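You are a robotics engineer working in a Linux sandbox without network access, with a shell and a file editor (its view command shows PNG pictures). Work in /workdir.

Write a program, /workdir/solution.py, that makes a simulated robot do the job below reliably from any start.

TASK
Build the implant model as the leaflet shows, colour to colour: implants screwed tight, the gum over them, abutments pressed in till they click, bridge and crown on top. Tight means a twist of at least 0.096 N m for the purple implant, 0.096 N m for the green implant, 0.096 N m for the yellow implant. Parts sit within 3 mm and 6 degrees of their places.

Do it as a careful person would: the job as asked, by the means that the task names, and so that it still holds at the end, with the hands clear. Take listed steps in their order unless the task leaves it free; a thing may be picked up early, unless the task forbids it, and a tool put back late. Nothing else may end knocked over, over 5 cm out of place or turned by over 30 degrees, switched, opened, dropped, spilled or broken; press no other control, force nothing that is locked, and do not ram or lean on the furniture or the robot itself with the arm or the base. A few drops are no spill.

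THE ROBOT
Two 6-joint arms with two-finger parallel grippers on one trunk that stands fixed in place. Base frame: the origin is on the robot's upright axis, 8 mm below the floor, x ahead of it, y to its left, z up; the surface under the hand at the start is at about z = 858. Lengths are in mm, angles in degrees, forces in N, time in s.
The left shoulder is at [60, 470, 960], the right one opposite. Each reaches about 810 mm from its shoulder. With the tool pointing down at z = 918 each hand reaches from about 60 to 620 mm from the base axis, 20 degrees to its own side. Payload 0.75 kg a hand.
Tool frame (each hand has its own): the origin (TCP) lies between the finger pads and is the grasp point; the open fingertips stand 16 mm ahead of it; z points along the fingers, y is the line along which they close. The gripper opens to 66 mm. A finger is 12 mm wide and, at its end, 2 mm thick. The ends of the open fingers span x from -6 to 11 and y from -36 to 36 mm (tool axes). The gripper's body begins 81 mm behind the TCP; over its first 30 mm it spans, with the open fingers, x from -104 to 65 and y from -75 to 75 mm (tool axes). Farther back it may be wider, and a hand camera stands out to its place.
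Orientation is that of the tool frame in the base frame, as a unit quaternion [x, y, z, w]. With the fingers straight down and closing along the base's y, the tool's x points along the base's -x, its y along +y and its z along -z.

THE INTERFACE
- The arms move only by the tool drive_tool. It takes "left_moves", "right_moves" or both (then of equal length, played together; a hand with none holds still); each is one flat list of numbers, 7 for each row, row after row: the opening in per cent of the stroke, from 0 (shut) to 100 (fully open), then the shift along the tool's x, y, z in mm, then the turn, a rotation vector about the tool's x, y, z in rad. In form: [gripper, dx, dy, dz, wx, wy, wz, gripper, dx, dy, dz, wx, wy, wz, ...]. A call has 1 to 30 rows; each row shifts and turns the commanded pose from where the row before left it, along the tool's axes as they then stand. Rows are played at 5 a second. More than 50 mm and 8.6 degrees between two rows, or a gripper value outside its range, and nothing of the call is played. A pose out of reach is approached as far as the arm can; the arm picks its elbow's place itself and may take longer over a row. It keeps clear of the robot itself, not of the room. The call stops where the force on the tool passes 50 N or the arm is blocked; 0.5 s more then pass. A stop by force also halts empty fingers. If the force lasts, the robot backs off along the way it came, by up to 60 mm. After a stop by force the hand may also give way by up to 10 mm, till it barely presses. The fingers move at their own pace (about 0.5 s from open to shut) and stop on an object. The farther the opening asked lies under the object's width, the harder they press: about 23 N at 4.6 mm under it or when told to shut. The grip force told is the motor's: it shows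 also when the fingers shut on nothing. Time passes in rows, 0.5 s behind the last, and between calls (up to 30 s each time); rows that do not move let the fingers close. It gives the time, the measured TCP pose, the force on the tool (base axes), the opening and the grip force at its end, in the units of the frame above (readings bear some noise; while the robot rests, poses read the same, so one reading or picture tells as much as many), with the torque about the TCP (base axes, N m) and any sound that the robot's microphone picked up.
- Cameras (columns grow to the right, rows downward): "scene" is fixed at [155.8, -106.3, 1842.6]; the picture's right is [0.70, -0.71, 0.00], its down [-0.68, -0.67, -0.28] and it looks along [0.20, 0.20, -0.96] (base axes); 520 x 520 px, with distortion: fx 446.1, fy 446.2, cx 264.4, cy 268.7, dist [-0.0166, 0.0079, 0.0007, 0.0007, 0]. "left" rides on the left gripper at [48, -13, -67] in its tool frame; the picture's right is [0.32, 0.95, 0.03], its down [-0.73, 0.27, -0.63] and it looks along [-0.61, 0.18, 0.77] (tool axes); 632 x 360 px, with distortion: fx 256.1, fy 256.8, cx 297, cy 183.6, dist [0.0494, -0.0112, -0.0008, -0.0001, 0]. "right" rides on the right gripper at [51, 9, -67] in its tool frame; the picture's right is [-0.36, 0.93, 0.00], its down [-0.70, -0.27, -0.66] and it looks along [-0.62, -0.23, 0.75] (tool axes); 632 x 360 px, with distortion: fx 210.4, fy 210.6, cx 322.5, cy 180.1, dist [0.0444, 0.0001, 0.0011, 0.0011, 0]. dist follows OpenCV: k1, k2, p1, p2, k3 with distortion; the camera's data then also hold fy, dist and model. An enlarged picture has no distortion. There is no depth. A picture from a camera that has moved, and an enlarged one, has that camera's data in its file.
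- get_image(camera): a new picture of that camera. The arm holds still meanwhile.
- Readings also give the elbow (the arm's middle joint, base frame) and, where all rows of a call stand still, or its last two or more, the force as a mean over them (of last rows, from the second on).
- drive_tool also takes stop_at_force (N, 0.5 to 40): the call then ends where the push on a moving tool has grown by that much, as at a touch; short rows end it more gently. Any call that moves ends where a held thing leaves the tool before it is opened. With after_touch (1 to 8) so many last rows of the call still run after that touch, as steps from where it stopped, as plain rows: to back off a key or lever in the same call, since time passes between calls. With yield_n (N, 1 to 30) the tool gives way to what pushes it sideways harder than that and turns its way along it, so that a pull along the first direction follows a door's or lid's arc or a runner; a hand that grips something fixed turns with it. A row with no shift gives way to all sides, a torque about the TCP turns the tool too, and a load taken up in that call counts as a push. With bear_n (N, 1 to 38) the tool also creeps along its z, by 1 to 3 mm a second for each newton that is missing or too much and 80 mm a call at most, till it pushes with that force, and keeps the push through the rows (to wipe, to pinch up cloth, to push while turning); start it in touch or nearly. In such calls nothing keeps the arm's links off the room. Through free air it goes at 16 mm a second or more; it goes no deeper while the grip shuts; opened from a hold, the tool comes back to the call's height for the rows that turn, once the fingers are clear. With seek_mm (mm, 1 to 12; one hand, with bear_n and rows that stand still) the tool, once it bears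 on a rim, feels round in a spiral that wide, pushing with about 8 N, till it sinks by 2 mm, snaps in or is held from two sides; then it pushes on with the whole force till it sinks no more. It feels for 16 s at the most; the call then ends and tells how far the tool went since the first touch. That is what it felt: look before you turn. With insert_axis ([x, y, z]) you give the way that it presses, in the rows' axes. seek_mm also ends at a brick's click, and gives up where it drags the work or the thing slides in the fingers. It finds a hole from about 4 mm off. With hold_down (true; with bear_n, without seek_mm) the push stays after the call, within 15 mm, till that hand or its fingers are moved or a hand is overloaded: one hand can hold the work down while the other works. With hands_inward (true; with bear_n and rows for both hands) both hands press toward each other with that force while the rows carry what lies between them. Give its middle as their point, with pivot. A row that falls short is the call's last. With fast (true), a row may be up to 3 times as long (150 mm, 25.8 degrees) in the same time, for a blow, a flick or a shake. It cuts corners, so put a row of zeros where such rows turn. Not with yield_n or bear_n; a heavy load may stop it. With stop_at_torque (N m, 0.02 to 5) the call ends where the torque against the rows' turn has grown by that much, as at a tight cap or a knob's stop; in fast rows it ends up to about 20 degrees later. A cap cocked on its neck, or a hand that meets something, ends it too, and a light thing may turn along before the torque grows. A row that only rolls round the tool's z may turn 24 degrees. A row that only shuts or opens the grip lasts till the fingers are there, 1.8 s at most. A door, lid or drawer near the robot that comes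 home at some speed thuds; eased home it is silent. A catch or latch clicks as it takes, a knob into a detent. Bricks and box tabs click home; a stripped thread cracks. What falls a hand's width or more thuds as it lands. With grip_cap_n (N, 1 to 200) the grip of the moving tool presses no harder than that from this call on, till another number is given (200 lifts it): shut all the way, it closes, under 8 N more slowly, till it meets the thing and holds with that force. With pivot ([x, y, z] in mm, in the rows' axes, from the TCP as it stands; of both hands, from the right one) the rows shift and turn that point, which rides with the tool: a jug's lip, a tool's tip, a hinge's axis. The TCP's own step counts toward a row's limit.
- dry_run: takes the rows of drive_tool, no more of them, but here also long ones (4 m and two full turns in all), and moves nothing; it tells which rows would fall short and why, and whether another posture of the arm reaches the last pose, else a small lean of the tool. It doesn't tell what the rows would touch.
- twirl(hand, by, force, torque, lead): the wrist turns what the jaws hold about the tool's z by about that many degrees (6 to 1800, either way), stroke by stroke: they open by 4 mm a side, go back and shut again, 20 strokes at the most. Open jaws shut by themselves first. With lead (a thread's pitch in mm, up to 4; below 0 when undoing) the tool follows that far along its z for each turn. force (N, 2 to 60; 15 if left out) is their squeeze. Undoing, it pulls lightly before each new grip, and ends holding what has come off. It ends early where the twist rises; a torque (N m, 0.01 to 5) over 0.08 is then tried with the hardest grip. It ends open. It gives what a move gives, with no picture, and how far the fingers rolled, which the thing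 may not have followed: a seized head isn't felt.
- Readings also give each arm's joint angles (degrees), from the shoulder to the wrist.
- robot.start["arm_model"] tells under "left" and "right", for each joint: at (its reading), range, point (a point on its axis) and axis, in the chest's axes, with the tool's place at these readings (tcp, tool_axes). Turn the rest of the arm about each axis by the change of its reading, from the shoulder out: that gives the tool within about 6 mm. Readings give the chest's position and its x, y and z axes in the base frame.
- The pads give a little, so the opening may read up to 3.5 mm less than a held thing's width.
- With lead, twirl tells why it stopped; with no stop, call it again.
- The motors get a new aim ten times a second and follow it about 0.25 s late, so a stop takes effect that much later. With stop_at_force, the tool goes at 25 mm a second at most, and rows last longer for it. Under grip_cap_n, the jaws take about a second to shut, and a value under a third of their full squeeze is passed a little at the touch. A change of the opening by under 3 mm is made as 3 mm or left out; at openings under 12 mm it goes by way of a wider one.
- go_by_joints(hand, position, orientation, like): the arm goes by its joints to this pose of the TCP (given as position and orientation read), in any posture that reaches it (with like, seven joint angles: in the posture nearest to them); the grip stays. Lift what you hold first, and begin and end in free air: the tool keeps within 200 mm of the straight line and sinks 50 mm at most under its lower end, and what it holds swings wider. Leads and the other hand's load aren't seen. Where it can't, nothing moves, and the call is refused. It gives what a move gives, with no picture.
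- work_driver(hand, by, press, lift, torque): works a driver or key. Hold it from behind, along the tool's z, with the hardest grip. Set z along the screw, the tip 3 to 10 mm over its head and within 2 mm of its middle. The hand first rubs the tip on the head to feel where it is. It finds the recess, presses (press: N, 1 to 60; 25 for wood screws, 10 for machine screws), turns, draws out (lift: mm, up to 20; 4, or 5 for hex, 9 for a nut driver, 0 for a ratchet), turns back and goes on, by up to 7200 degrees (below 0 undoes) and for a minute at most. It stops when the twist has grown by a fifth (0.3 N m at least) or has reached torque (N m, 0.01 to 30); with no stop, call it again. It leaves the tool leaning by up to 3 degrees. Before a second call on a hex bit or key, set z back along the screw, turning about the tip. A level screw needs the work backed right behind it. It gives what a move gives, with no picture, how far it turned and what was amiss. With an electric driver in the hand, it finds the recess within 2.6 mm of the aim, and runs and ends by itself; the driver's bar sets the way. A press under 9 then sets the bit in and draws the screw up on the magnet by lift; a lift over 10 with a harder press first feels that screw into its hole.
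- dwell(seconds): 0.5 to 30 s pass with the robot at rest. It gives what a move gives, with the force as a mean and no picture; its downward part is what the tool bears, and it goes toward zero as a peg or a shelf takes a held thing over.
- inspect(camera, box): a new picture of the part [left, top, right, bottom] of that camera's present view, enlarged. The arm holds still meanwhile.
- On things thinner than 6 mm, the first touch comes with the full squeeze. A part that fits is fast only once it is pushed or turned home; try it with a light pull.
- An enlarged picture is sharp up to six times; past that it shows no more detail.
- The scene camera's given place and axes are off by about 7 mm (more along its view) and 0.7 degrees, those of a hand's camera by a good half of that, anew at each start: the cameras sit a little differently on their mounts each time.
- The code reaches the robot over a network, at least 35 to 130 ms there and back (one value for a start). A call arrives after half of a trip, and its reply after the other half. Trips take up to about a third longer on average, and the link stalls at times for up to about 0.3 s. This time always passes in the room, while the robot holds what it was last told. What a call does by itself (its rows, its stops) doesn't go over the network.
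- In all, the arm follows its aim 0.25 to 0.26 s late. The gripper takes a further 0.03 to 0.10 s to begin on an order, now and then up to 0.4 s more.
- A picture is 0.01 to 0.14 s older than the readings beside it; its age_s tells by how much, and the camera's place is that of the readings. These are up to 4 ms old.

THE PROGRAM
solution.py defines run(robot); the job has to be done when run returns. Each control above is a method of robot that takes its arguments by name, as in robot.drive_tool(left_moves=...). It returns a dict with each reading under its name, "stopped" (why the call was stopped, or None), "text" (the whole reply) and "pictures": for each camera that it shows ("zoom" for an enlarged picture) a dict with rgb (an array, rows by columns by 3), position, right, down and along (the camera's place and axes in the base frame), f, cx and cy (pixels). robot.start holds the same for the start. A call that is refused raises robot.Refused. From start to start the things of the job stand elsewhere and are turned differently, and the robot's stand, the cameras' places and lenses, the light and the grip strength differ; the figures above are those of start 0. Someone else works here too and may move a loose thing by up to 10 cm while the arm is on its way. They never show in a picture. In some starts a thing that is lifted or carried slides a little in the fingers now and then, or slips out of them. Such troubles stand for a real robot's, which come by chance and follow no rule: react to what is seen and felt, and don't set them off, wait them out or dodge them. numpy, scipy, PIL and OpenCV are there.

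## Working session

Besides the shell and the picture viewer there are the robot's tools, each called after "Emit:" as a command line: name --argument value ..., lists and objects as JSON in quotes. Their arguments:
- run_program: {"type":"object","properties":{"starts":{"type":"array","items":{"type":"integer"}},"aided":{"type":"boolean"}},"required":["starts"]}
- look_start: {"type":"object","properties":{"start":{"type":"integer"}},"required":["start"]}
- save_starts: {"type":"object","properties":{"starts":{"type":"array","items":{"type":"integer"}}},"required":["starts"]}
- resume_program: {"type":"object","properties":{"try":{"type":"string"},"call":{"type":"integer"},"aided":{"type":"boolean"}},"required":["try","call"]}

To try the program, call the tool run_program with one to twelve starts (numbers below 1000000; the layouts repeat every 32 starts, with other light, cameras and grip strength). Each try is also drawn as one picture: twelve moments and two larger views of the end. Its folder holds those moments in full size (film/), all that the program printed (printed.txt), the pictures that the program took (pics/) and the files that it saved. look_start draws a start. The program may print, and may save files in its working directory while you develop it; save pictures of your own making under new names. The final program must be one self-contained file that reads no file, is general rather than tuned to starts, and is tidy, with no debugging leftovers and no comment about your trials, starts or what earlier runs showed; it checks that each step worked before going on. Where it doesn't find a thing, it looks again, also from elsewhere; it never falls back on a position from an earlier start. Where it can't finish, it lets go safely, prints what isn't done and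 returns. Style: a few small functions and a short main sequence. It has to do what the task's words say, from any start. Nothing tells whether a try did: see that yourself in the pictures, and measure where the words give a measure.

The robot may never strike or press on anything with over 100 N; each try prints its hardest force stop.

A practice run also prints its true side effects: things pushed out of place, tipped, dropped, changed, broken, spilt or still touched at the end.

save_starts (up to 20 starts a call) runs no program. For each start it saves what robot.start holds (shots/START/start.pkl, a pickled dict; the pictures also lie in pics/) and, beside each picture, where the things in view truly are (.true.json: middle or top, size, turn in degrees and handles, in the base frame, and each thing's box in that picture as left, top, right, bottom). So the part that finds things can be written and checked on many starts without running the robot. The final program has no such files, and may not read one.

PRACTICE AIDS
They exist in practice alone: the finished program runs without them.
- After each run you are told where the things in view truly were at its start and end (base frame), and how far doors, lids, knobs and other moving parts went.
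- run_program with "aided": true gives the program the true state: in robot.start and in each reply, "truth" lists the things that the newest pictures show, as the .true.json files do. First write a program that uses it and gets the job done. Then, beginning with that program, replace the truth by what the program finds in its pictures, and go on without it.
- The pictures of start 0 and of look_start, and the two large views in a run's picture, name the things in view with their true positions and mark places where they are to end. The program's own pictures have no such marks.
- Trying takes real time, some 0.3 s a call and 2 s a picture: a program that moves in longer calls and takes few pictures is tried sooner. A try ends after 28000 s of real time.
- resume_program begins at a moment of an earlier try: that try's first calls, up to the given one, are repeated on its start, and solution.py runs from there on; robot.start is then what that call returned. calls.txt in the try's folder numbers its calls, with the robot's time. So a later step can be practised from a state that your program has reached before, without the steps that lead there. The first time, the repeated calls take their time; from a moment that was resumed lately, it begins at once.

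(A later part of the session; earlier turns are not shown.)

Emit:
run_program --starts '[192,193,194,195,196,197,198,199,200,201,208,213]'

```text
start 192: the program ran to its end; ended at 1187 s after 778 calls; force stops 0; side effects: none; picture: runs/051_start192/film.png
truly, at the start (base frame, mm): gum mask middle [390.0, -209.0, 865.0], turned -19.0 degrees; single crown middle [539.0, 391.0, 873.0], turned 174.0 degrees; dental bridge middle [458.0, 294.0, 873.0], turned 167.0 degrees; purple implant middle [554.0, 311.0, 868.0], turned -114.0 degrees; green implant middle [455.0, 406.0, 868.0], turned -39.0 degrees; yellow implant middle [512.0, -84.0, 868.0], turned -165.0 degrees; green abutment middle [498.0, -31.0, 867.0], turned 179.0 degrees; yellow abutment middle [544.0, -182.0, 867.0], turned -31.0 degrees; purple abutment middle [545.0, -254.0, 867.0], turned 105.0 degrees; jawbone model middle [423.0, 24.0, 885.0], turned -101.0 degrees; implant stand middle [477.0, 196.0, 880.0], turned 64.0 degrees; abutment stand middle [409.0, -140.0, 867.0], turned -101.0 degrees
truly, at the end (base frame, mm): gum mask middle [420.0, 25.0, 918.0], turned -101.0 degrees; single crown middle [431.0, 83.0, 942.0], turned -100.0 degrees; dental bridge middle [417.0, 6.0, 942.0], turned -101.0 degrees; purple implant middle [424.0, 45.0, 904.0], turned -71.0 degrees; green abutment middle [409.0, -32.0, 930.0], turned -65.0 degrees; abutment stand middle [409.0, -140.0, 867.0], turned -101.0 degrees; jawbone model middle [420.0, 26.0, 885.0], turned -101.0 degrees; implant stand middle [477.0, 196.0, 880.0], turned 64.0 degrees
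truly, parts that move: end lamp swivel turns from -70 (shut) to 70 (open) degrees: 0 at the start, 0 to 0 on the way, 0 at the end; end lamp lower arm turns from -30 (shut) to 30 (open) degrees: 0 at the start, 0 to 0 on the way, 0 at the end; syringe screw plunger turns from 0 (shut) to 360 (open) degrees: 0 at the start, 0 to 0 on the way, 0 at the end; syringe screw plunger turns from 0 (shut) to 360 (open) degrees: 0 at the start, 0 to 0 on the way, 0 at the end; syringe screw plunger turns from 0 (shut) to 360 (open) degrees: 0 at the start, 0 to 0 on the way, 0 at the end; teaching lamp swivel turns from -70 (shut) to 70 (open) degrees: -0 at the start, -0 to -0 on the way, -0 at the end

start 193: the program ran to its end; ended at 1373 s after 850 calls; force stops 0; side effects: none; picture: runs/051_start193/film.png
truly, at the start (base frame, mm): gum mask middle [354.0, -387.0, 865.0], turned -18.0 degrees; single crown middle [406.0, 127.0, 874.0], turned -45.0 degrees; dental bridge middle [409.0, 293.0, 874.0], turned 14.0 degrees; purple implant middle [272.0, 130.0, 868.0], turned -135.0 degrees; green implant middle [331.0, 120.0, 868.0], turned 161.0 degrees; yellow implant middle [461.0, 166.0, 867.0], turned -143.0 degrees; green abutment middle [372.0, -339.0, 867.0], turned 82.0 degrees; yellow abutment middle [451.0, -67.0, 872.0], turned 7.0 degrees; purple abutment middle [298.0, -370.0, 877.0], turned 166.0 degrees; implant stand middle [372.0, 24.0, 875.0], turned -89.0 degrees; abutment stand middle [382.0, -305.0, 867.0], turned -93.0 degrees; jawbone model middle [353.0, -148.0, 885.0], turned -92.0 degrees; end lamp lower arm middle [626.0, -268.0, 1135.0], turned to 0.0 degrees (shut -30.0, open 30.0); end lamp swivel middle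 [594.0, -289.0, 903.0], turned to 0.0 degrees (shut -70.0, open 70.0); implant model leaflet middle [613.0, -13.0, 986.0], turned -95.0 degrees
truly, at the end (base frame, mm): gum mask middle [350.0, -151.0, 920.0], turned -94.0 degrees; single crown middle [354.0, -90.0, 945.0], turned 87.0 degrees; dental bridge middle [349.0, -171.0, 945.0], turned -94.0 degrees; purple implant middle [352.0, -130.0, 905.0], turned 49.0 degrees; green implant middle [346.0, -211.0, 905.0], turned 121.0 degrees; yellow implant middle [354.0, -90.0, 905.0], turned 55.0 degrees; yellow abutment middle [354.0, -90.0, 932.0], turned -20.0 degrees; jawbone model middle [350.0, -150.0, 885.0], turned -94.0 degrees; implant stand middle [372.0, 24.0, 875.0], turned -89.0 degrees; abutment stand middle [395.0, -282.0, 867.0], turned -93.0 degrees
truly, parts that move: end lamp lower arm turns from -30 (shut) to 30 (open) degrees: 0 at the start, 0 to 0 on the way, 0 at the end; end lamp swivel turns from -70 (shut) to 70 (open) degrees: 0 at the start, 0 to 0 on the way, 0 at the end; teaching lamp lower arm turns from -30 (shut) to 30 (open) degrees: 0 at the start, 0 to 0 on the way, 0 at the end; syringe screw plunger turns from 0 (shut) to 360 (open) degrees: -0 at the start, -0 to -0 on the way, -0 at the end; syringe screw plunger turns from 0 (shut) to 360 (open) degrees: -0 at the start, -0 to -0 on the way, -0 at the end; syringe screw plunger turns from 0 (shut) to 360 (open) degrees: 0 at the start, 0 to 0 on the way, 0 at the end; syringe screw plunger turns from 0 (shut) to 360 (open) degrees: -0 at the start, -0 to -0 on the way, -0 at the end; teaching lamp swivel turns from -70 (shut) to 70 (open) degrees: -0 at the start, -0 to -0 on the way, -0 at the end

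start 194: the program ran to its end; ended at 1436 s after 882 calls; force stops 0; side effects: none; picture: runs/051_start194/film.png
truly, at the start (base frame, mm): gum mask middle [507.0, -304.0, 864.0], turned -167.0 degrees; single crown middle [536.0, 131.0, 873.0], turned -135.0 degrees; dental bridge middle [382.0, 352.0, 873.0], turned 172.0 degrees; purple implant middle [465.0, 97.0, 867.0], turned 144.0 degrees; green implant middle [408.0, 202.0, 868.0], turned -135.0 degrees; yellow implant middle [389.0, 293.0, 867.0], turned -95.0 degrees; green abutment middle [346.0, -265.0, 866.0], turned 147.0 degrees; yellow abutment middle [539.0, 90.0, 866.0], turned 108.0 degrees; purple abutment middle [496.0, 19.0, 866.0], turned -139.0 degrees; implant stand middle [379.0, 116.0, 874.0], turned -93.0 degrees; abutment stand middle [387.0, -197.0, 880.0], turned -121.0 degrees; jawbone model middle [385.0, -45.0, 884.0], turned -102.0 degrees; end lamp lower arm middle [649.0, -173.0, 1135.0], turned to 0.0 degrees (shut -30.0, open 30.0); end lamp swivel middle [616.0, -191.0, 903.0], turned to 0.0 degrees (shut -70.0, open 70.0); implant model leaflet middle [671.0, 106.0, 983.0], turned -97.0 degrees
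truly, at the end (base frame, mm): gum mask middle [376.0, -40.0, 917.0], turned -97.0 degrees; single crown middle [384.0, 19.0, 942.0], turned 83.0 degrees; dental bridge middle [374.0, -58.0, 942.0], turned -97.0 degrees; purple implant middle [379.0, -20.0, 903.0], turned -101.0 degrees; green implant middle [370.0, -97.0, 903.0], turned -124.0 degrees; yellow implant middle [384.0, 19.0, 903.0], turned -150.0 degrees; green abutment middle [370.0, -97.0, 929.0], turned -174.0 degrees; yellow abutment middle [384.0, 19.0, 929.0], turned -136.0 degrees; purple abutment middle [379.0, -20.0, 929.0], turned 93.0 degrees; implant stand middle [349.0, 136.0, 874.0], turned -93.0 degrees; abutment stand middle [387.0, -197.0, 880.0], turned -121.0 degrees; jawbone model middle [377.0, -39.0, 884.0], turned -97.0 degrees
truly, parts that move: end lamp lower arm turns from -30 (shut) to 30 (open) degrees: 0 at the start, 0 to 0 on the way, 0 at the end; end lamp swivel turns from -70 (shut) to 70 (open) degrees: 0 at the start, 0 to 0 on the way, 0 at the end; teaching lamp lower arm turns from -30 (shut) to 30 (open) degrees: 0 at the start, 0 to 0 on the way, 0 at the end; syringe screw plunger turns from 0 (shut) to 360 (open) degrees: -0 at the start, -0 to -0 on the way, -0 at the end; teaching lamp swivel turns from -70 (shut) to 70 (open) degrees: -0 at the start, -0 to -0 on the way, -0 at the end; syringe screw plunger turns from 0 (shut) to 360 (open) degrees: 0 at the start, 0 to 0 on the way, 0 at the end; syringe screw plunger turns from 0 (shut) to 360 (open) degrees: -0 at the start, -0 to -0 on the way, -0 at the end; syringe screw plunger turns from 0 (shut) to 360 (open) degrees: 0 at the start, 0 to 0 on the way, 0 at the end

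start 195: the program ran to its end; ended at 1322 s after 805 calls; force stops 0; side effects: none; picture: runs/051_start195/film.png
truly, at the start (base frame, mm): gum mask middle [463.0, -271.0, 861.0], turned 5.0 degrees; single crown middle [481.0, 75.0, 870.0], turned -143.0 degrees; dental bridge middle [316.0, 306.0, 870.0], turned 81.0 degrees; purple implant middle [432.0, 276.0, 864.0], turned 88.0 degrees; green implant middle [480.0, 216.0, 865.0], turned 10.0 degrees; yellow implant middle [332.0, 127.0, 881.0], turned -75.0 degrees; green abutment middle [321.0, -155.0, 863.0], turned 148.0 degrees; yellow abutment middle [457.0, -67.0, 864.0], turned -55.0 degrees; purple abutment middle [485.0, -186.0, 863.0], turned 153.0 degrees; implant stand middle [383.0, 138.0, 871.0], turned -79.0 degrees; jawbone model middle [387.0, -13.0, 881.0], turned -84.0 degrees; abutment stand middle [427.0, -177.0, 864.0], turned -65.0 degrees; implant model leaflet middle [632.0, 167.0, 983.0], turned -78.0 degrees; end lamp lower arm middle [674.0, -94.0, 1132.0], turned to 0.0 degrees (shut -30.0, open 30.0); end lamp swivel middle [646.0, -119.0, 900.0], turned to 0.0 degrees (shut -70.0, open 70.0)
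truly, at the end (base frame, mm): 
truly, parts that move: end lamp lower arm turns from -30 (shut) to 30 (open) degrees: 0 at the start, 0 to 0 on the way, 0 at the end; end lamp swivel turns from -70 (shut) to 70 (open) degrees: 0 at the start, 0 to 0 on the way, 0 at the end; syringe screw plunger turns from 0 (shut) to 360 (open) degrees: -0 at the start, -0 to -0 on the way, -0 at the end; syringe screw plunger turns from 0 (shut) to 360 (open) degrees: 0 at the start, 0 to 0 on the way, 0 at the end; syringe screw plunger turns from 0 (shut) to 360 (open) degrees: 0 at the start, 0 to 0 on the way, 0 at the end; syringe screw plunger turns from 0 (shut) to 360 (open) degrees: 0 at the start, 0 to 0 on the way, 0 at the end; syringe screw plunger turns from 0 (shut) to 360 (open) degrees: -0 at the start, -0 to -0 on the way, -0 at the end; syringe screw plunger turns from 0 (shut) to 360 (open) degrees: 0 at the start, 0 to 0 on the way, 0 at the end

start 196: the program ran to its end; ended at 1468 s after 957 calls; force stops 0; side effects: none; picture: runs/051_start196/film.png
truly, at the start (base frame, mm): gum mask middle [405.0, -242.0, 859.0], turned -21.0 degrees; single crown middle [471.0, 443.0, 868.0], turned -104.0 degrees; dental bridge middle [350.0, 362.0, 868.0], turned 80.0 degrees; purple implant middle [524.0, 182.0, 862.0], turned -72.0 degrees; green implant middle [505.0, 266.0, 862.0], turned -31.0 degrees; yellow implant middle [484.0, 55.0, 862.0], turned 148.0 degrees; green abutment middle [544.0, -58.0, 861.0], turned -134.0 degrees; yellow abutment middle [475.0, -202.0, 866.0], turned -1.0 degrees; purple abutment middle [517.0, -132.0, 861.0], turned -91.0 degrees; implant stand middle [425.0, 197.0, 869.0], turned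 -89.0 degrees; jawbone model middle [401.0, 33.0, 880.0], turned -92.0 degrees; implant model leaflet middle [657.0, 168.0, 978.0], turned -96.0 degrees; abutment stand middle [407.0, -128.0, 861.0], turned -93.0 degrees; end lamp lower arm middle [670.0, -91.0, 1129.0], turned to 0.0 degrees (shut -30.0, open 30.0)
truly, at the end (base frame, mm): gum mask middle [400.0, 34.0, 915.0], turned -92.0 degrees; single crown middle [403.0, 97.0, 941.0], turned 87.0 degrees; dental bridge middle [399.0, 14.0, 941.0], turned -93.0 degrees; purple implant middle [401.0, 55.0, 900.0], turned 29.0 degrees; green implant middle [397.0, -27.0, 900.0], turned 3.0 degrees; yellow implant middle [403.0, 97.0, 900.0], turned -69.0 degrees; yellow abutment middle [403.0, 97.0, 927.0], turned -55.0 degrees; implant stand middle [403.0, 210.0, 869.0], turned -90.0 degrees; abutment stand middle [407.0, -128.0, 861.0], turned -93.0 degrees; jawbone model middle [400.0, 35.0, 880.0], turned -93.0 degrees
truly, parts that move: end lamp lower arm turns from -30 (shut) to 30 (open) degrees: 0 at the start, 0 to 0 on the way, 0 at the end; end lamp swivel turns from -70 (shut) to 70 (open) degrees: 0 at the start, 0 to 0 on the way, 0 at the end; teaching lamp lower arm turns from -30 (shut) to 30 (open) degrees: 0 at the start, 0 to 0 on the way, 0 at the end; teaching lamp swivel turns from -70 (shut) to 70 (open) degrees: -0 at the start, -0 to -0 on the way, -0 at the end; syringe screw plunger turns from 0 (shut) to 360 (open) degrees: -0 at the start, -0 to -0 on the way, -0 at the end; syringe screw plunger turns from 0 (shut) to 360 (open) degrees: 0 at the start, 0 to 0 on the way, 0 at the end; syringe screw plunger turns from 0 (shut) to 360 (open) degrees: 0 at the start, 0 to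 0 on the way, 0 at the end; syringe screw plunger turns from 0 (shut) to 360 (open) degrees: 0 at the start, 0 to 0 on the way, 0 at the end

start 197: the program ran to its end; ended at 1404 s after 930 calls; force stops 0; side effects: none; picture: runs/051_start197/film.png
truly, at the start (base frame, mm): gum mask middle [508.0, -274.0, 860.0], turned 13.0 degrees; single crown middle [460.0, 287.0, 869.0], turned 103.0 degrees; dental bridge middle [398.0, 211.0, 869.0], turned -5.0 degrees; purple implant middle [395.0, 73.0, 863.0], turned -81.0 degrees; green implant middle [356.0, 280.0, 864.0], turned 77.0 degrees; yellow implant middle [453.0, 355.0, 863.0], turned -17.0 degrees; green abutment middle [399.0, -276.0, 862.0], turned 110.0 degrees; yellow abutment middle [479.0, -217.0, 866.0], turned -57.0 degrees; purple abutment middle [609.0, -68.0, 862.0], turned 120.0 degrees; implant stand middle [406.0, 129.0, 870.0], turned -75.0 degrees; jawbone model middle [451.0, -35.0, 880.0], turned -80.0 degrees; abutment stand middle [496.0, -177.0, 863.0], turned -73.0 degrees; implant model leaflet middle [662.0, 147.0, 978.0], turned -88.0 degrees
truly, at the end (base frame, mm): gum mask middle [437.0, -39.0, 914.0], turned -81.0 degrees; single crown middle [428.0, 19.0, 938.0], turned 97.0 degrees; dental bridge middle [440.0, -58.0, 938.0], turned -81.0 degrees; purple implant middle [435.0, -20.0, 899.0], turned 144.0 degrees; green implant middle [447.0, -97.0, 899.0], turned 112.0 degrees; yellow implant middle [429.0, 19.0, 899.0], turned 9.0 degrees; green abutment middle [447.0, -97.0, 925.0], turned -176.0 degrees; yellow abutment middle [429.0, 19.0, 925.0], turned -174.0 degrees; purple abutment middle [435.0, -20.0, 925.0], turned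 -31.0 degrees; implant stand middle [418.0, 151.0, 870.0], turned -75.0 degrees; jawbone model middle [438.0, -39.0, 880.0], turned -81.0 degrees
truly, parts that move: end lamp swivel turns from -70 (shut) to 70 (open) degrees: 0 at the start, 0 to 0 on the way, 0 at the end; end lamp lower arm turns from -30 (shut) to 30 (open) degrees: 0 at the start, 0 to 0 on the way, 0 at the end; syringe screw plunger turns from 0 (shut) to 360 (open) degrees: 0 at the start, 0 to 0 on the way, 0 at the end; syringe screw plunger turns from 0 (shut) to 360 (open) degrees: 0 at the start, 0 to 0 on the way, 0 at the end; syringe screw plunger turns from 0 (shut) to 360 (open) degrees: -0 at the start, -0 to -0 on the way, -0 at the end; syringe screw plunger turns from 0 (shut) to 360 (open) degrees: 0 at the start, 0 to 0 on the way, 0 at the end; syringe screw plunger turns from 0 (shut) to 360 (open) degrees: -0 at the start, -0 to -0 on the way, -0 at the end; syringe screw plunger turns from 0 (shut) to 360 (open) degrees: 0 at the start, 0 to 0 on the way, 0 at the end

start 198: the program ran to its end; ended at 1266 s after 740 calls; force stops 0; side effects: none; picture: runs/051_start198/film.png
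truly, at the start (base frame, mm): gum mask middle [401.0, -402.0, 850.0], turned -24.0 degrees; single crown middle [530.0, 107.0, 859.0], turned 94.0 degrees; dental bridge middle [486.0, 244.0, 859.0], turned -126.0 degrees; purple implant middle [395.0, 3.0, 853.0], turned -89.0 degrees; green implant middle [561.0, -247.0, 854.0], turned 162.0 degrees; yellow implant middle [439.0, 133.0, 853.0], turned -30.0 degrees; green abutment middle [325.0, -260.0, 852.0], turned -145.0 degrees; yellow abutment middle [404.0, -352.0, 852.0], turned 174.0 degrees; purple abutment middle [497.0, -174.0, 853.0], turned -101.0 degrees; implant stand middle [493.0, 29.0, 861.0], turned -112.0 degrees; jawbone model middle [439.0, -130.0, 871.0], turned -100.0 degrees; abutment stand middle [426.0, -292.0, 853.0], turned -92.0 degrees; end lamp lower arm middle [691.0, -288.0, 1120.0], turned to 0.0 degrees (shut -30.0, open 30.0); implant model leaflet middle [712.0, -13.0, 972.0], turned -94.0 degrees; end lamp swivel middle [657.0, -304.0, 888.0], turned to 0.0 degrees (shut -70.0, open 70.0)
truly, at the end (base frame, mm): gum mask middle [439.0, -131.0, 907.0], turned -100.0 degrees; single crown middle [450.0, -69.0, 933.0], turned 81.0 degrees; dental bridge middle [435.0, -150.0, 933.0], turned 80.0 degrees; purple implant middle [443.0, -110.0, 891.0], turned 43.0 degrees; green implant middle [428.0, -191.0, 891.0], turned 60.0 degrees; yellow implant middle [450.0, -69.0, 891.0], turned -54.0 degrees; jawbone model middle [439.0, -130.0, 871.0], turned -100.0 degrees; abutment stand middle [437.0, -301.0, 853.0], turned -92.0 degrees
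truly, parts that move: end lamp lower arm turns from -30 (shut) to 30 (open) degrees: 0 at the start, 0 to 0 on the way, 0 at the end; end lamp swivel turns from -70 (shut) to 70 (open) degrees: 0 at the start, 0 to 0 on the way, 0 at the end; syringe screw plunger turns from 0 (shut) to 360 (open) degrees: 0 at the start, 0 to 0 on the way, 0 at the end; syringe screw plunger turns from 0 (shut) to 360 (open) degrees: 0 at the start, 0 to 0 on the way, 0 at the end; syringe screw plunger turns from 0 (shut) to 360 (open) degrees: -0 at the start, -0 to -0 on the way, -0 at the end; teaching lamp lower arm turns from -30 (shut) to 30 (open) degrees: 0 at the start, 0 to 0 on the way, 0 at the end; teaching lamp swivel turns from -70 (shut) to 70 (open) degrees: -0 at the start, -0 to -0 on the way, -0 at the end; syringe screw plunger turns from 0 (shut) to 360 (open) degrees: 0 at the start, 0 to 0 on the way, 0 at the end

start 199: the program ran to its end; ended at 1539 s after 1013 calls; force stops 0; side effects: none; picture: runs/051_start199/film.png
truly, at the start (base frame, mm): gum mask middle [405.0, -295.0, 859.0], turned -2.0 degrees; single crown middle [432.0, 319.0, 868.0], turned 17.0 degrees; dental bridge middle [492.0, 195.0, 868.0], turned 1.0 degrees; purple implant middle [334.0, 38.0, 862.0], turned -100.0 degrees; green implant middle [530.0, 284.0, 863.0], turned -82.0 degrees; yellow implant middle [526.0, -64.0, 862.0], turned 138.0 degrees; green abutment middle [475.0, -236.0, 861.0], turned -172.0 degrees; yellow abutment middle [479.0, 22.0, 861.0], turned -160.0 degrees; purple abutment middle [508.0, -267.0, 861.0], turned -148.0 degrees; abutment stand middle [406.0, -190.0, 862.0], turned -91.0 degrees; implant stand middle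 [445.0, 124.0, 875.0], turned -168.0 degrees; jawbone model middle [413.0, -46.0, 879.0], turned -93.0 degrees; end lamp lower arm middle [681.0, -174.0, 1130.0], turned to 0.0 degrees (shut -30.0, open 30.0); end lamp swivel middle [649.0, -194.0, 898.0], turned to 0.0 degrees (shut -70.0, open 70.0); implant model leaflet middle [676.0, 72.0, 982.0], turned -95.0 degrees
truly, at the end (base frame, mm): gum mask middle [406.0, -44.0, 913.0], turned -90.0 degrees; single crown middle [407.0, 16.0, 938.0], turned -90.0 degrees; dental bridge middle [406.0, -63.0, 938.0], turned -90.0 degrees; purple implant middle [406.0, -24.0, 899.0], turned -61.0 degrees; green implant middle [406.0, -103.0, 899.0], turned -77.0 degrees; green abutment middle [406.0, -103.0, 925.0], turned 166.0 degrees; yellow abutment middle [406.0, 16.0, 925.0], turned -43.0 degrees; abutment stand middle [406.0, -190.0, 862.0], turned -91.0 degrees; jawbone model middle [406.0, -43.0, 879.0], turned -90.0 degrees; implant stand middle [445.0, 124.0, 875.0], turned -168.0 degrees
truly, parts that move: end lamp lower arm turns from -30 (shut) to 30 (open) degrees: 0 at the start, 0 to 0 on the way, 0 at the end; end lamp swivel turns from -70 (shut) to 70 (open) degrees: 0 at the start, 0 to 0 on the way, 0 at the end; syringe screw plunger turns from 0 (shut) to 360 (open) degrees: 0 at the start, 0 to 0 on the way, 0 at the end; syringe screw plunger turns from 0 (shut) to 360 (open) degrees: 0 at the start, 0 to 0 on the way, 0 at the end; syringe screw plunger turns from 0 (shut) to 360 (open) degrees: 0 at the start, 0 to 0 on the way, 0 at the end; teaching lamp swivel turns from -70 (shut) to 70 (open) degrees: -0 at the start, -0 to -0 on the way, -0 at the end

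start 200: the program ran to its end; ended at 2226 s after 1268 calls; force stops 0; side effects: none; picture: runs/051_start200/film.png
truly, at the start (base frame, mm): gum mask middle [597.0, -315.0, 849.0], turned -170.0 degrees; single crown middle [467.0, 213.0, 858.0], turned -25.0 degrees; dental bridge middle [561.0, 291.0, 858.0], turned -71.0 degrees; purple implant middle [405.0, 240.0, 852.0], turned 163.0 degrees; green implant middle [403.0, -22.0, 852.0], turned -138.0 degrees; yellow implant middle [425.0, -81.0, 851.0], turned -24.0 degrees; green abutment middle [634.0, -250.0, 851.0], turned -130.0 degrees; yellow abutment middle [635.0, -55.0, 851.0], turned 73.0 degrees; purple abutment middle [468.0, -210.0, 851.0], turned -156.0 degrees; jawbone model middle [498.0, -85.0, 870.0], turned -84.0 degrees; implant stand middle [486.0, 84.0, 859.0], turned -87.0 degrees; abutment stand middle [534.0, -248.0, 851.0], turned -82.0 degrees
truly, at the end (base frame, mm): gum mask middle [457.0, -103.0, 906.0], turned -108.0 degrees; single crown middle [477.0, -42.0, 932.0], turned -108.0 degrees; dental bridge middle [451.0, -122.0, 932.0], turned 72.0 degrees; purple implant middle [464.0, -83.0, 891.0], turned 22.0 degrees; green implant middle [438.0, -163.0, 890.0], turned 28.0 degrees; yellow abutment middle [477.0, -43.0, 919.0], turned -5.0 degrees; jawbone model middle [457.0, -103.0, 870.0], turned -108.0 degrees
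truly, parts that move: end lamp swivel turns from -70 (shut) to 70 (open) degrees: 0 at the start, 0 to 0 on the way, 0 at the end; end lamp lower arm turns from -30 (shut) to 30 (open) degrees: 0 at the start, 0 to 0 on the way, 0 at the end; teaching lamp swivel turns from -70 (shut) to 70 (open) degrees: -0 at the start, -0 to -0 on the way, -0 at the end; syringe screw plunger turns from 0 (shut) to 360 (open) degrees: 0 at the start, 0 to 0 on the way, 0 at the end; syringe screw plunger turns from 0 (shut) to 360 (open) degrees: 0 at the start, 0 to 0 on the way, 0 at the end; syringe screw plunger turns from 0 (shut) to 360 (open) degrees: 0 at the start, 0 to 0 on the way, 0 at the end

start 201: the program ran to its end; ended at 1592 s after 925 calls; force stops 0; side effects: none; picture: runs/051_start201/film.png
truly, at the start (base frame, mm): gum mask middle [376.0, -290.0, 855.0], turned -8.0 degrees; single crown middle [501.0, 162.0, 863.0], turned 143.0 degrees; dental bridge middle [506.0, 310.0, 863.0], turned 151.0 degrees; purple implant middle [439.0, 233.0, 858.0], turned -128.0 degrees; green implant middle [517.0, -99.0, 858.0], turned 104.0 degrees; yellow implant middle [389.0, 80.0, 857.0], turned 158.0 degrees; green abutment middle [549.0, 19.0, 857.0], turned -168.0 degrees; yellow abutment middle [343.0, -116.0, 857.0], turned -39.0 degrees; purple abutment middle [312.0, -279.0, 861.0], turned 53.0 degrees; abutment stand middle [412.0, -224.0, 871.0], turned -137.0 degrees; jawbone model middle [429.0, -60.0, 875.0], turned -101.0 degrees; implant stand middle [476.0, 99.0, 865.0], turned -101.0 degrees; end lamp lower arm middle [678.0, -223.0, 1125.0], turned to 0.0 degrees (shut -30.0, open 30.0); end lamp swivel middle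 [644.0, -238.0, 893.0], turned to 0.0 degrees (shut -70.0, open 70.0)
truly, at the end (base frame, mm): gum mask middle [423.0, -62.0, 909.0], turned -100.0 degrees; single crown middle [435.0, -3.0, 934.0], turned 79.0 degrees; dental bridge middle [420.0, -81.0, 934.0], turned -101.0 degrees; purple implant middle [428.0, -42.0, 895.0], turned 133.0 degrees; green implant middle [413.0, -121.0, 895.0], turned -67.0 degrees; yellow implant middle [435.0, -2.0, 895.0], turned -106.0 degrees; green abutment middle [413.0, -121.0, 922.0], turned 150.0 degrees; yellow abutment middle [435.0, -2.0, 922.0], turned -54.0 degrees; abutment stand middle [412.0, -224.0, 871.0], turned -137.0 degrees; jawbone model middle [424.0, -62.0, 875.0], turned -101.0 degrees; implant stand middle [470.0, 112.0, 865.0], turned -113.0 degrees
truly, parts that move: end lamp lower arm turns from -30 (shut) to 30 (open) degrees: 0 at the start, 0 to 0 on the way, 0 at the end; end lamp swivel turns from -70 (shut) to 70 (open) degrees: 0 at the start, 0 to 0 on the way, 0 at the end; syringe screw plunger turns from 0 (shut) to 360 (open) degrees: -0 at the start, -0 to -0 on the way, -0 at the end; syringe screw plunger turns from 0 (shut) to 360 (open) degrees: -0 at the start, -0 to -0 on the way, -0 at the end; syringe screw plunger turns from 0 (shut) to 360 (open) degrees: -0 at the start, -0 to -0 on the way, -0 at the end; syringe screw plunger turns from 0 (shut) to 360 (open) degrees: 0 at the start, 0 to 0 on the way, 0 at the end; syringe screw plunger turns from 0 (shut) to 360 (open) degrees: 0 at the start, 0 to 0 on the way, 0 at the end; teaching lamp lower arm turns from -30 (shut) to 30 (open) degrees: 0 at the start, 0 to 0 on the way, 0 at the end

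start 208: the program ran to its end; ended at 1278 s after 775 calls; force stops 0; side effects: none; picture: runs/051_start208/film.png
truly, at the start (base frame, mm): gum mask middle [459.0, -318.0, 853.0], turned -16.0 degrees; single crown middle [465.0, 366.0, 861.0], turned -122.0 degrees; dental bridge middle [347.0, 178.0, 861.0], turned -10.0 degrees; purple implant middle [415.0, 107.0, 872.0], turned 17.0 degrees; green implant middle [484.0, 229.0, 856.0], turned 166.0 degrees; yellow implant middle [389.0, 265.0, 855.0], turned -68.0 degrees; green abutment middle [454.0, -168.0, 860.0], turned 48.0 degrees; yellow abutment middle [521.0, -256.0, 855.0], turned 78.0 degrees; purple abutment middle [448.0, -129.0, 860.0], turned -129.0 degrees; jawbone model middle [369.0, -63.0, 873.0], turned -97.0 degrees; abutment stand middle [369.0, -227.0, 855.0], turned -93.0 degrees; implant stand middle [416.0, 107.0, 863.0], turned -90.0 degrees; end lamp lower arm middle [632.0, -186.0, 1123.0], turned to 0.0 degrees (shut -30.0, open 30.0); implant model leaflet middle [622.0, 32.0, 969.0], turned -93.0 degrees; end lamp swivel middle [600.0, -206.0, 891.0], turned to 0.0 degrees (shut -70.0, open 70.0)
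truly, at the end (base frame, mm): gum mask middle [359.0, -63.0, 907.0], turned -100.0 degrees; single crown middle [369.0, -4.0, 932.0], turned 80.0 degrees; dental bridge middle [356.0, -82.0, 932.0], turned -100.0 degrees; purple implant middle [363.0, -43.0, 892.0], turned -175.0 degrees; green implant middle [349.0, -122.0, 892.0], turned -133.0 degrees; yellow implant middle [370.0, -4.0, 892.0], turned 131.0 degrees; jawbone model middle [359.0, -63.0, 873.0], turned -100.0 degrees; abutment stand middle [369.0, -227.0, 855.0], turned -93.0 degrees; implant stand middle [413.0, 107.0, 863.0], turned -90.0 degrees
truly, parts that move: end lamp lower arm turns from -30 (shut) to 30 (open) degrees: 0 at the start, 0 to 0 on the way, 0 at the end; end lamp swivel turns from -70 (shut) to 70 (open) degrees: 0 at the start, 0 to 0 on the way, 0 at the end; teaching lamp lower arm turns from -30 (shut) to 30 (open) degrees: 0 at the start, 0 to 0 on the way, 0 at the end; syringe screw plunger turns from 0 (shut) to 360 (open) degrees: 0 at the start, 0 to 0 on the way, 0 at the end; syringe screw plunger turns from 0 (shut) to 360 (open) degrees: -0 at the start, -0 to -0 on the way, -0 at the end; syringe screw plunger turns from 0 (shut) to 360 (open) degrees: -0 at the start, -0 to -0 on the way, -0 at the end; syringe screw plunger turns from 0 (shut) to 360 (open) degrees: 0 at the start, 0 to 0 on the way, 0 at the end; syringe screw plunger turns from 0 (shut) to 360 (open) degrees: 0 at the start, 0 to 0 on the way, 0 at the end

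start 213: the program ran to its end; ended at 1233 s after 790 calls; force stops 0; side effects: none; picture: runs/051_start213/film.png
truly, at the start (base frame, mm): gum mask middle [372.0, -344.0, 857.0], turned 6.0 degrees; single crown middle [636.0, 252.0, 866.0], turned -11.0 degrees; dental bridge middle [538.0, 179.0, 866.0], turned 65.0 degrees; purple implant middle [402.0, 152.0, 860.0], turned -106.0 degrees; green implant middle [507.0, 309.0, 861.0], turned -6.0 degrees; yellow implant middle [535.0, 2.0, 860.0], turned 47.0 degrees; green abutment middle [503.0, -169.0, 859.0], turned 164.0 degrees; yellow abutment middle [361.0, -16.0, 860.0], turned 5.0 degrees; purple abutment middle [512.0, -309.0, 859.0], turned -90.0 degrees; jawbone model middle [414.0, -84.0, 878.0], turned -104.0 degrees; abutment stand middle [394.0, -257.0, 860.0], turned -85.0 degrees; implant stand middle [457.0, 81.0, 874.0], turned -21.0 degrees; end lamp lower arm middle [660.0, -251.0, 1127.0], turned to 0.0 degrees (shut -30.0, open 30.0); end lamp swivel middle [625.0, -266.0, 896.0], turned to 0.0 degrees (shut -70.0, open 70.0); implant model leaflet middle [688.0, -20.0, 980.0], turned -107.0 degrees
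truly, at the end (base frame, mm): gum mask middle [413.0, -84.0, 914.0], turned -104.0 degrees; single crown middle [428.0, -24.0, 939.0], turned -104.0 degrees; dental bridge middle [408.0, -104.0, 939.0], turned 76.0 degrees; green implant middle [398.0, -144.0, 898.0], turned -122.0 degrees; abutment stand middle [394.0, -257.0, 860.0], turned -85.0 degrees; jawbone model middle [413.0, -84.0, 878.0], turned -104.0 degrees; implant stand middle [457.0, 81.0, 874.0], turned -21.0 degrees
truly, parts that move: end lamp lower arm turns from -30 (shut) to 30 (open) degrees: 0 at the start, 0 to 0 on the way, 0 at the end; end lamp swivel turns from -70 (shut) to 70 (open) degrees: 0 at the start, 0 to 0 on the way, 0 at the end; syringe screw plunger turns from 0 (shut) to 360 (open) degrees: -0 at the start, -0 to -0 on the way, -0 at the end; syringe screw plunger turns from 0 (shut) to 360 (open) degrees: -0 at the start, -0 to -0 on the way, -0 at the end; syringe screw plunger turns from 0 (shut) to 360 (open) degrees: -0 at the start, -0 to -0 on the way, -0 at the end; teaching lamp swivel turns from -70 (shut) to 70 (open) degrees: -0 at the start, -0 to -0 on the way, -0 at the end
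```

```bash
cd /workdir; for d in runs/051_*; do echo $d; cat $d/printed.txt | head -5; done; ls runs/051_start200 runs/051_start200/film; ls runs/051_start200/pics | wc -l; head -5 runs/051_start200/calls.txt
```

```text
runs/051_start192
runs/051_start193
runs/051_start194
runs/051_start195
runs/051_start196
runs/051_start197
runs/051_start198
runs/051_start199
runs/051_start200
runs/051_start201
runs/051_start208
runs/051_start213
runs/051_start200:
calls.txt
film
film.png
pics
printed.txt
solution.py

runs/051_start200/film:
00_0s.png
01_53s.png
02_131s.png
03_206s.png
04_319s.png
05_483s.png
06_739s.png
07_914s.png
08_1123s.png
09_1388s.png
10_1959s.png
11_2226s.png
568
1 1.8 s go_by_joints
2 3.3 s go_by_joints
3 3.4 s inspect
4 3.4 s inspect
5 3.5 s inspect
```

View /workdir/runs/051_start195/film.png

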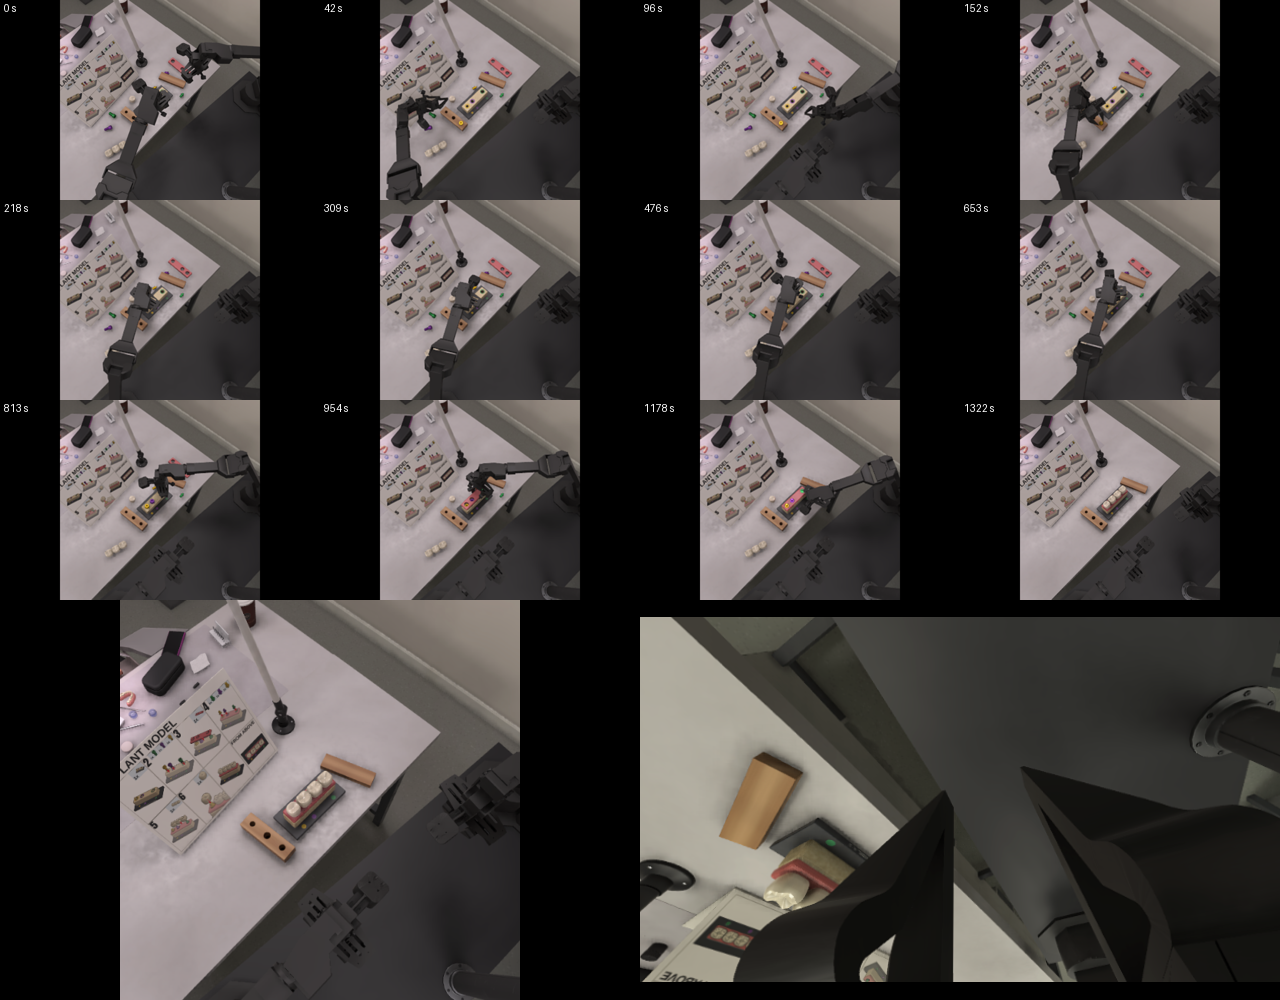

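View /workdir/runs/051_start200/film.png

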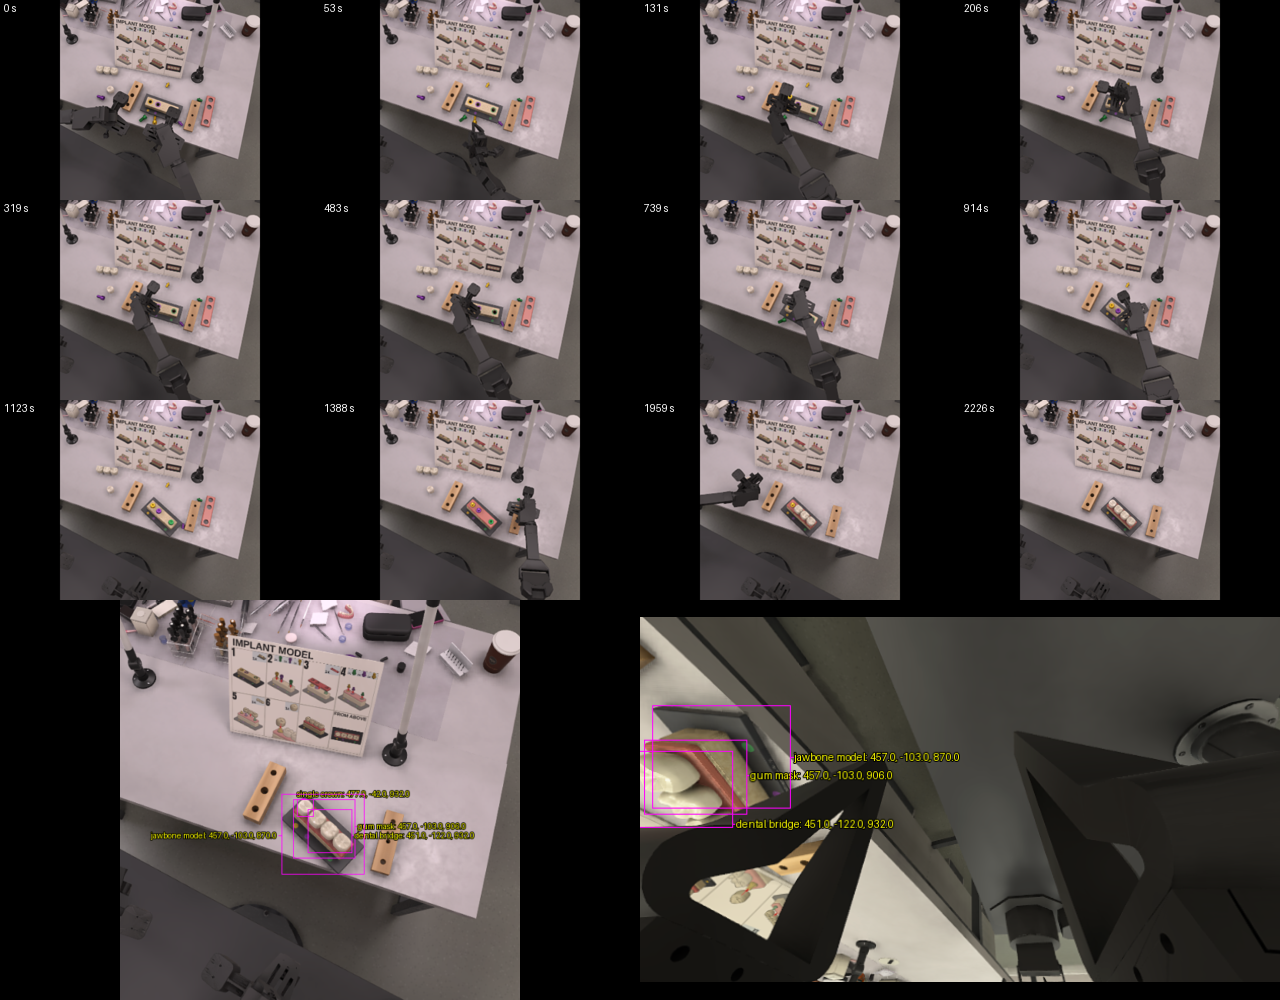

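```bash
cd /workdir; ls runs/051_start200/pics | grep png | awk -F_ '{print $0}' | head -400 | tr '\n' ' ' | cut -c1-1500; echo; cat runs/051_start200/pics/$(ls runs/051_start200/pics | grep json | sed -n 80p); echo; grep -n inspect runs/051_start200/calls.txt | awk '{printf "%s:%s ", NR, $2}' | cut -c1-3000
```

```text
000_left.png 000_right.png 000_scene.png 003_zoom.png 004_zoom.png 005_zoom.png 006_zoom.png 007_zoom.png 010_zoom.png 012_zoom.png 015_zoom.png 017_zoom.png 020_zoom.png 022_zoom.png 025_zoom.png 027_zoom.png 030_zoom.png 032_zoom.png 034_zoom.png 037_zoom.png 042_zoom.png 045_zoom.png 047_zoom.png 050_zoom.png 052_zoom.png 055_zoom.png 058_zoom.png 060_zoom.png 063_zoom.png 065_zoom.png 068_zoom.png 070_zoom.png 074_zoom.png 075_zoom.png 076_zoom.png 077_zoom.png 078_zoom.png 079_zoom.png 080_zoom.png 081_zoom.png 082_zoom.png 083_zoom.png 084_zoom.png 085_zoom.png 086_zoom.png 087_zoom.png 089_zoom.png 090_zoom.png 091_zoom.png 092_zoom.png 094_zoom.png 095_zoom.png 096_zoom.png 097_zoom.png 100_zoom.png 1015_zoom.png 1016_zoom.png 1017_zoom.png 1019_zoom.png 101_zoom.png 1029_zoom.png 1032_zoom.png 1034_zoom.png 1051_zoom.png 1052_zoom.png 1053_zoom.png 1055_zoom.png 1063_zoom.png 1065_zoom.png 1071_zoom.png 1072_zoom.png 1073_zoom.png 1074_zoom.png 1077_zoom.png 1078_zoom.png 1081_zoom.png 1082_zoom.png 1085_zoom.png 1086_zoom.png 1089_zoom.png 1090_zoom.png 1093_zoom.png 1094_zoom.png 1096_zoom.png 1097_zoom.png 1102_zoom.png 1108_zoom.png 1110_zoom.png 1116_zoom.png 1117_zoom.png 1118_zoom.png 1120_zoom.png 1121_zoom.png 1124_zoom.png 1125_zoom.png 1127_zoom.png 1128_zoom.png 1131_zoom.png 1132_zoom.png 1134_zoom.png 1135_zoom.png 1137_zoom.png 1138_zoom.png 1143_zoom.png 114_zoom.png 1150_zoom.png 1154_zoom.png 1160_zoom.png 1161_zoom.png 1162_zoom.png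 1164_zoom.png 1

{"position": [609.3, -198.7, 989.5], "right": [-0.3702, -0.4817, -0.7943], "down": [-0.9212, 0.0804, 0.3806], "along": [-0.1194, 0.8726, -0.4735], "f": 630.7, "cx": 314.3, "cy": 338.5, "age_s": 0.042}
1:3.4 2:3.4 3:3.5 4:3.5 5:3.7 6:7.3 7:10.8 8:12.9 9:16.4 10:18.6 11:22.3 12:27.4 13:31.1 14:33.0 15:35.3 16:37.7 17:39.9 18:48.1 19:52.6 20:55.5 21:58.4 22:61.0 23:64.1 24:69.2 25:72.5 26:74.6 27:78.3 28:81.2 29:83.3 30:90.7 31:91.0 32:91.1 33:91.1 34:91.2 35:91.3 36:91.3 37:91.4 38:91.5 39:91.6 40:91.8 41:91.8 42:93.2 43:94.0 44:95.2 45:96.3 46:97.4 47:99.1 48:100.6 49:102.1 50:102.1 51:102.2 52:109.0 53:109.1 54:124.0 55:132.6 56:133.9 57:147.2 58:152.2 59:181.1 60:206.2 61:231.3 62:256.4 63:276.9 64:299.6 65:324.4 66:326.3 67:364.6 68:403.0 69:440.9 70:487.8 71:514.1 72:514.2 73:514.2 74:514.4 75:514.6 76:515.9 77:523.8 78:534.2 79:539.7 80:541.0 81:554.0 82:563.3 83:599.5 84:634.0 85:694.7 86:775.5 87:781.4 88:781.5 89:781.5 90:781.8 91:790.6 92:794.7 93:794.9 94:813.6 95:813.7 96:813.8 97:814.0 98:814.2 99:822.8 100:822.9 101:836.7 102:841.1 103:851.4 104:851.5 105:851.5 106:851.8 107:860.1 108:869.2 109:872.4 110:876.8 111:892.9 112:900.0 113:936.3 114:971.4 115:1033.7 116:1107.3 117:1124.1 118:1124.2 119:1124.2 120:1124.5 121:1124.7 122:1130.1 123:1137.7 124:1141.3 125:1142.8 126:1152.4 127:1156.8 128:1157.0 129:1157.0 130:1157.2 131:1157.5 132:1168.9 133:1185.0 134:1191.1 135:1203.0 136:1203.1 137:1203.2 138:1203.4 139:1203.6 140:1211.3 141:1223.7 142:1230.2 143:1231.4 144:1263.7 145:1263.8 146:1263.8 147:1264.1 148:1273.5 149:1294.2 150:1294.2 151:1294.3 152:1306.6 153:1306.8 154:1318.5 155:1322.0 156:1332.6 157:1332.7 158:1332.8 159:1332.9 160:1340.9 161:1349.9 162:1356.4 163:1358.3 164:1379.2 165:1379.2 166:1379.3 167:1387.6 168:1411.0 169:1411.0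 170:1411.1 171:1419.6 172:1433.0 173:1440.8 174:1442.5 175:1465.1 176:1465.2 177:1465.2 178:1499.6 179:1523.6 180:1528.0 181:1540.0 182:1540.1 183:1540.1 184:1540.3 185:1545.7 186:1545.8 187:1555.1 188:1555.2 189:1564.4 190:1564.5 191:1572.3 192:1572.4 193:1580.6 194:1580.6 195:1585.9 196:1585.9 197:1634.1 198:1645.3 199:1646.9 200:1658.8 201:1658.9 202:1658.9 203:1664.7 204:1664.8 205:1675.7 206:1675.8 207:1680.5 208:1680.5 209:1688.1 210:1688.2 211:1692.6 212:1692.7 213:1697.7 214:1697.8 215:1746.7 216:1759.1 217:1777.4 218:1786.3 219:1786.4 220:1786.4 221:1791.6 222:1791.7 223:1794.9 224:1795.0 225:1804.4 226:1804.5 227:1808.5 228:1808.6 229:1816.3 230:1816.4 231:1820.6 232:1820.7 233:1876.4 234:1892.4 235:1898.2 236:1900.0 237:1920.0 238:1924.8 239:1924.8 240:1924.9 241:1959.5 242:1990.1 243:1996.1 244:2007.0 245:2007.1 246:2007.1 247:2013.0 248:2013.0 249:2023.5 250:2023.6 251:2027.6 252:2027.7 253:2035.1 254:2035.2 255:2038.4 256:2038.5 257:2042.5 258:2042.5 259:2083.2 260:2094.5 261:2097.3 262:2108.6 263:2108.7 264:2108.7 265:2114.1 266:2114.2 267:2118.2 268:2118.3 269:2123.4 270:2123.4 271:2126.7 272:2126.7 273:2135.6 274:2135.7 275:2143.7 276:2143.7 277:2186.7 278:2198.8 279:2201.8 280:2203.7 281:2220.4 
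```

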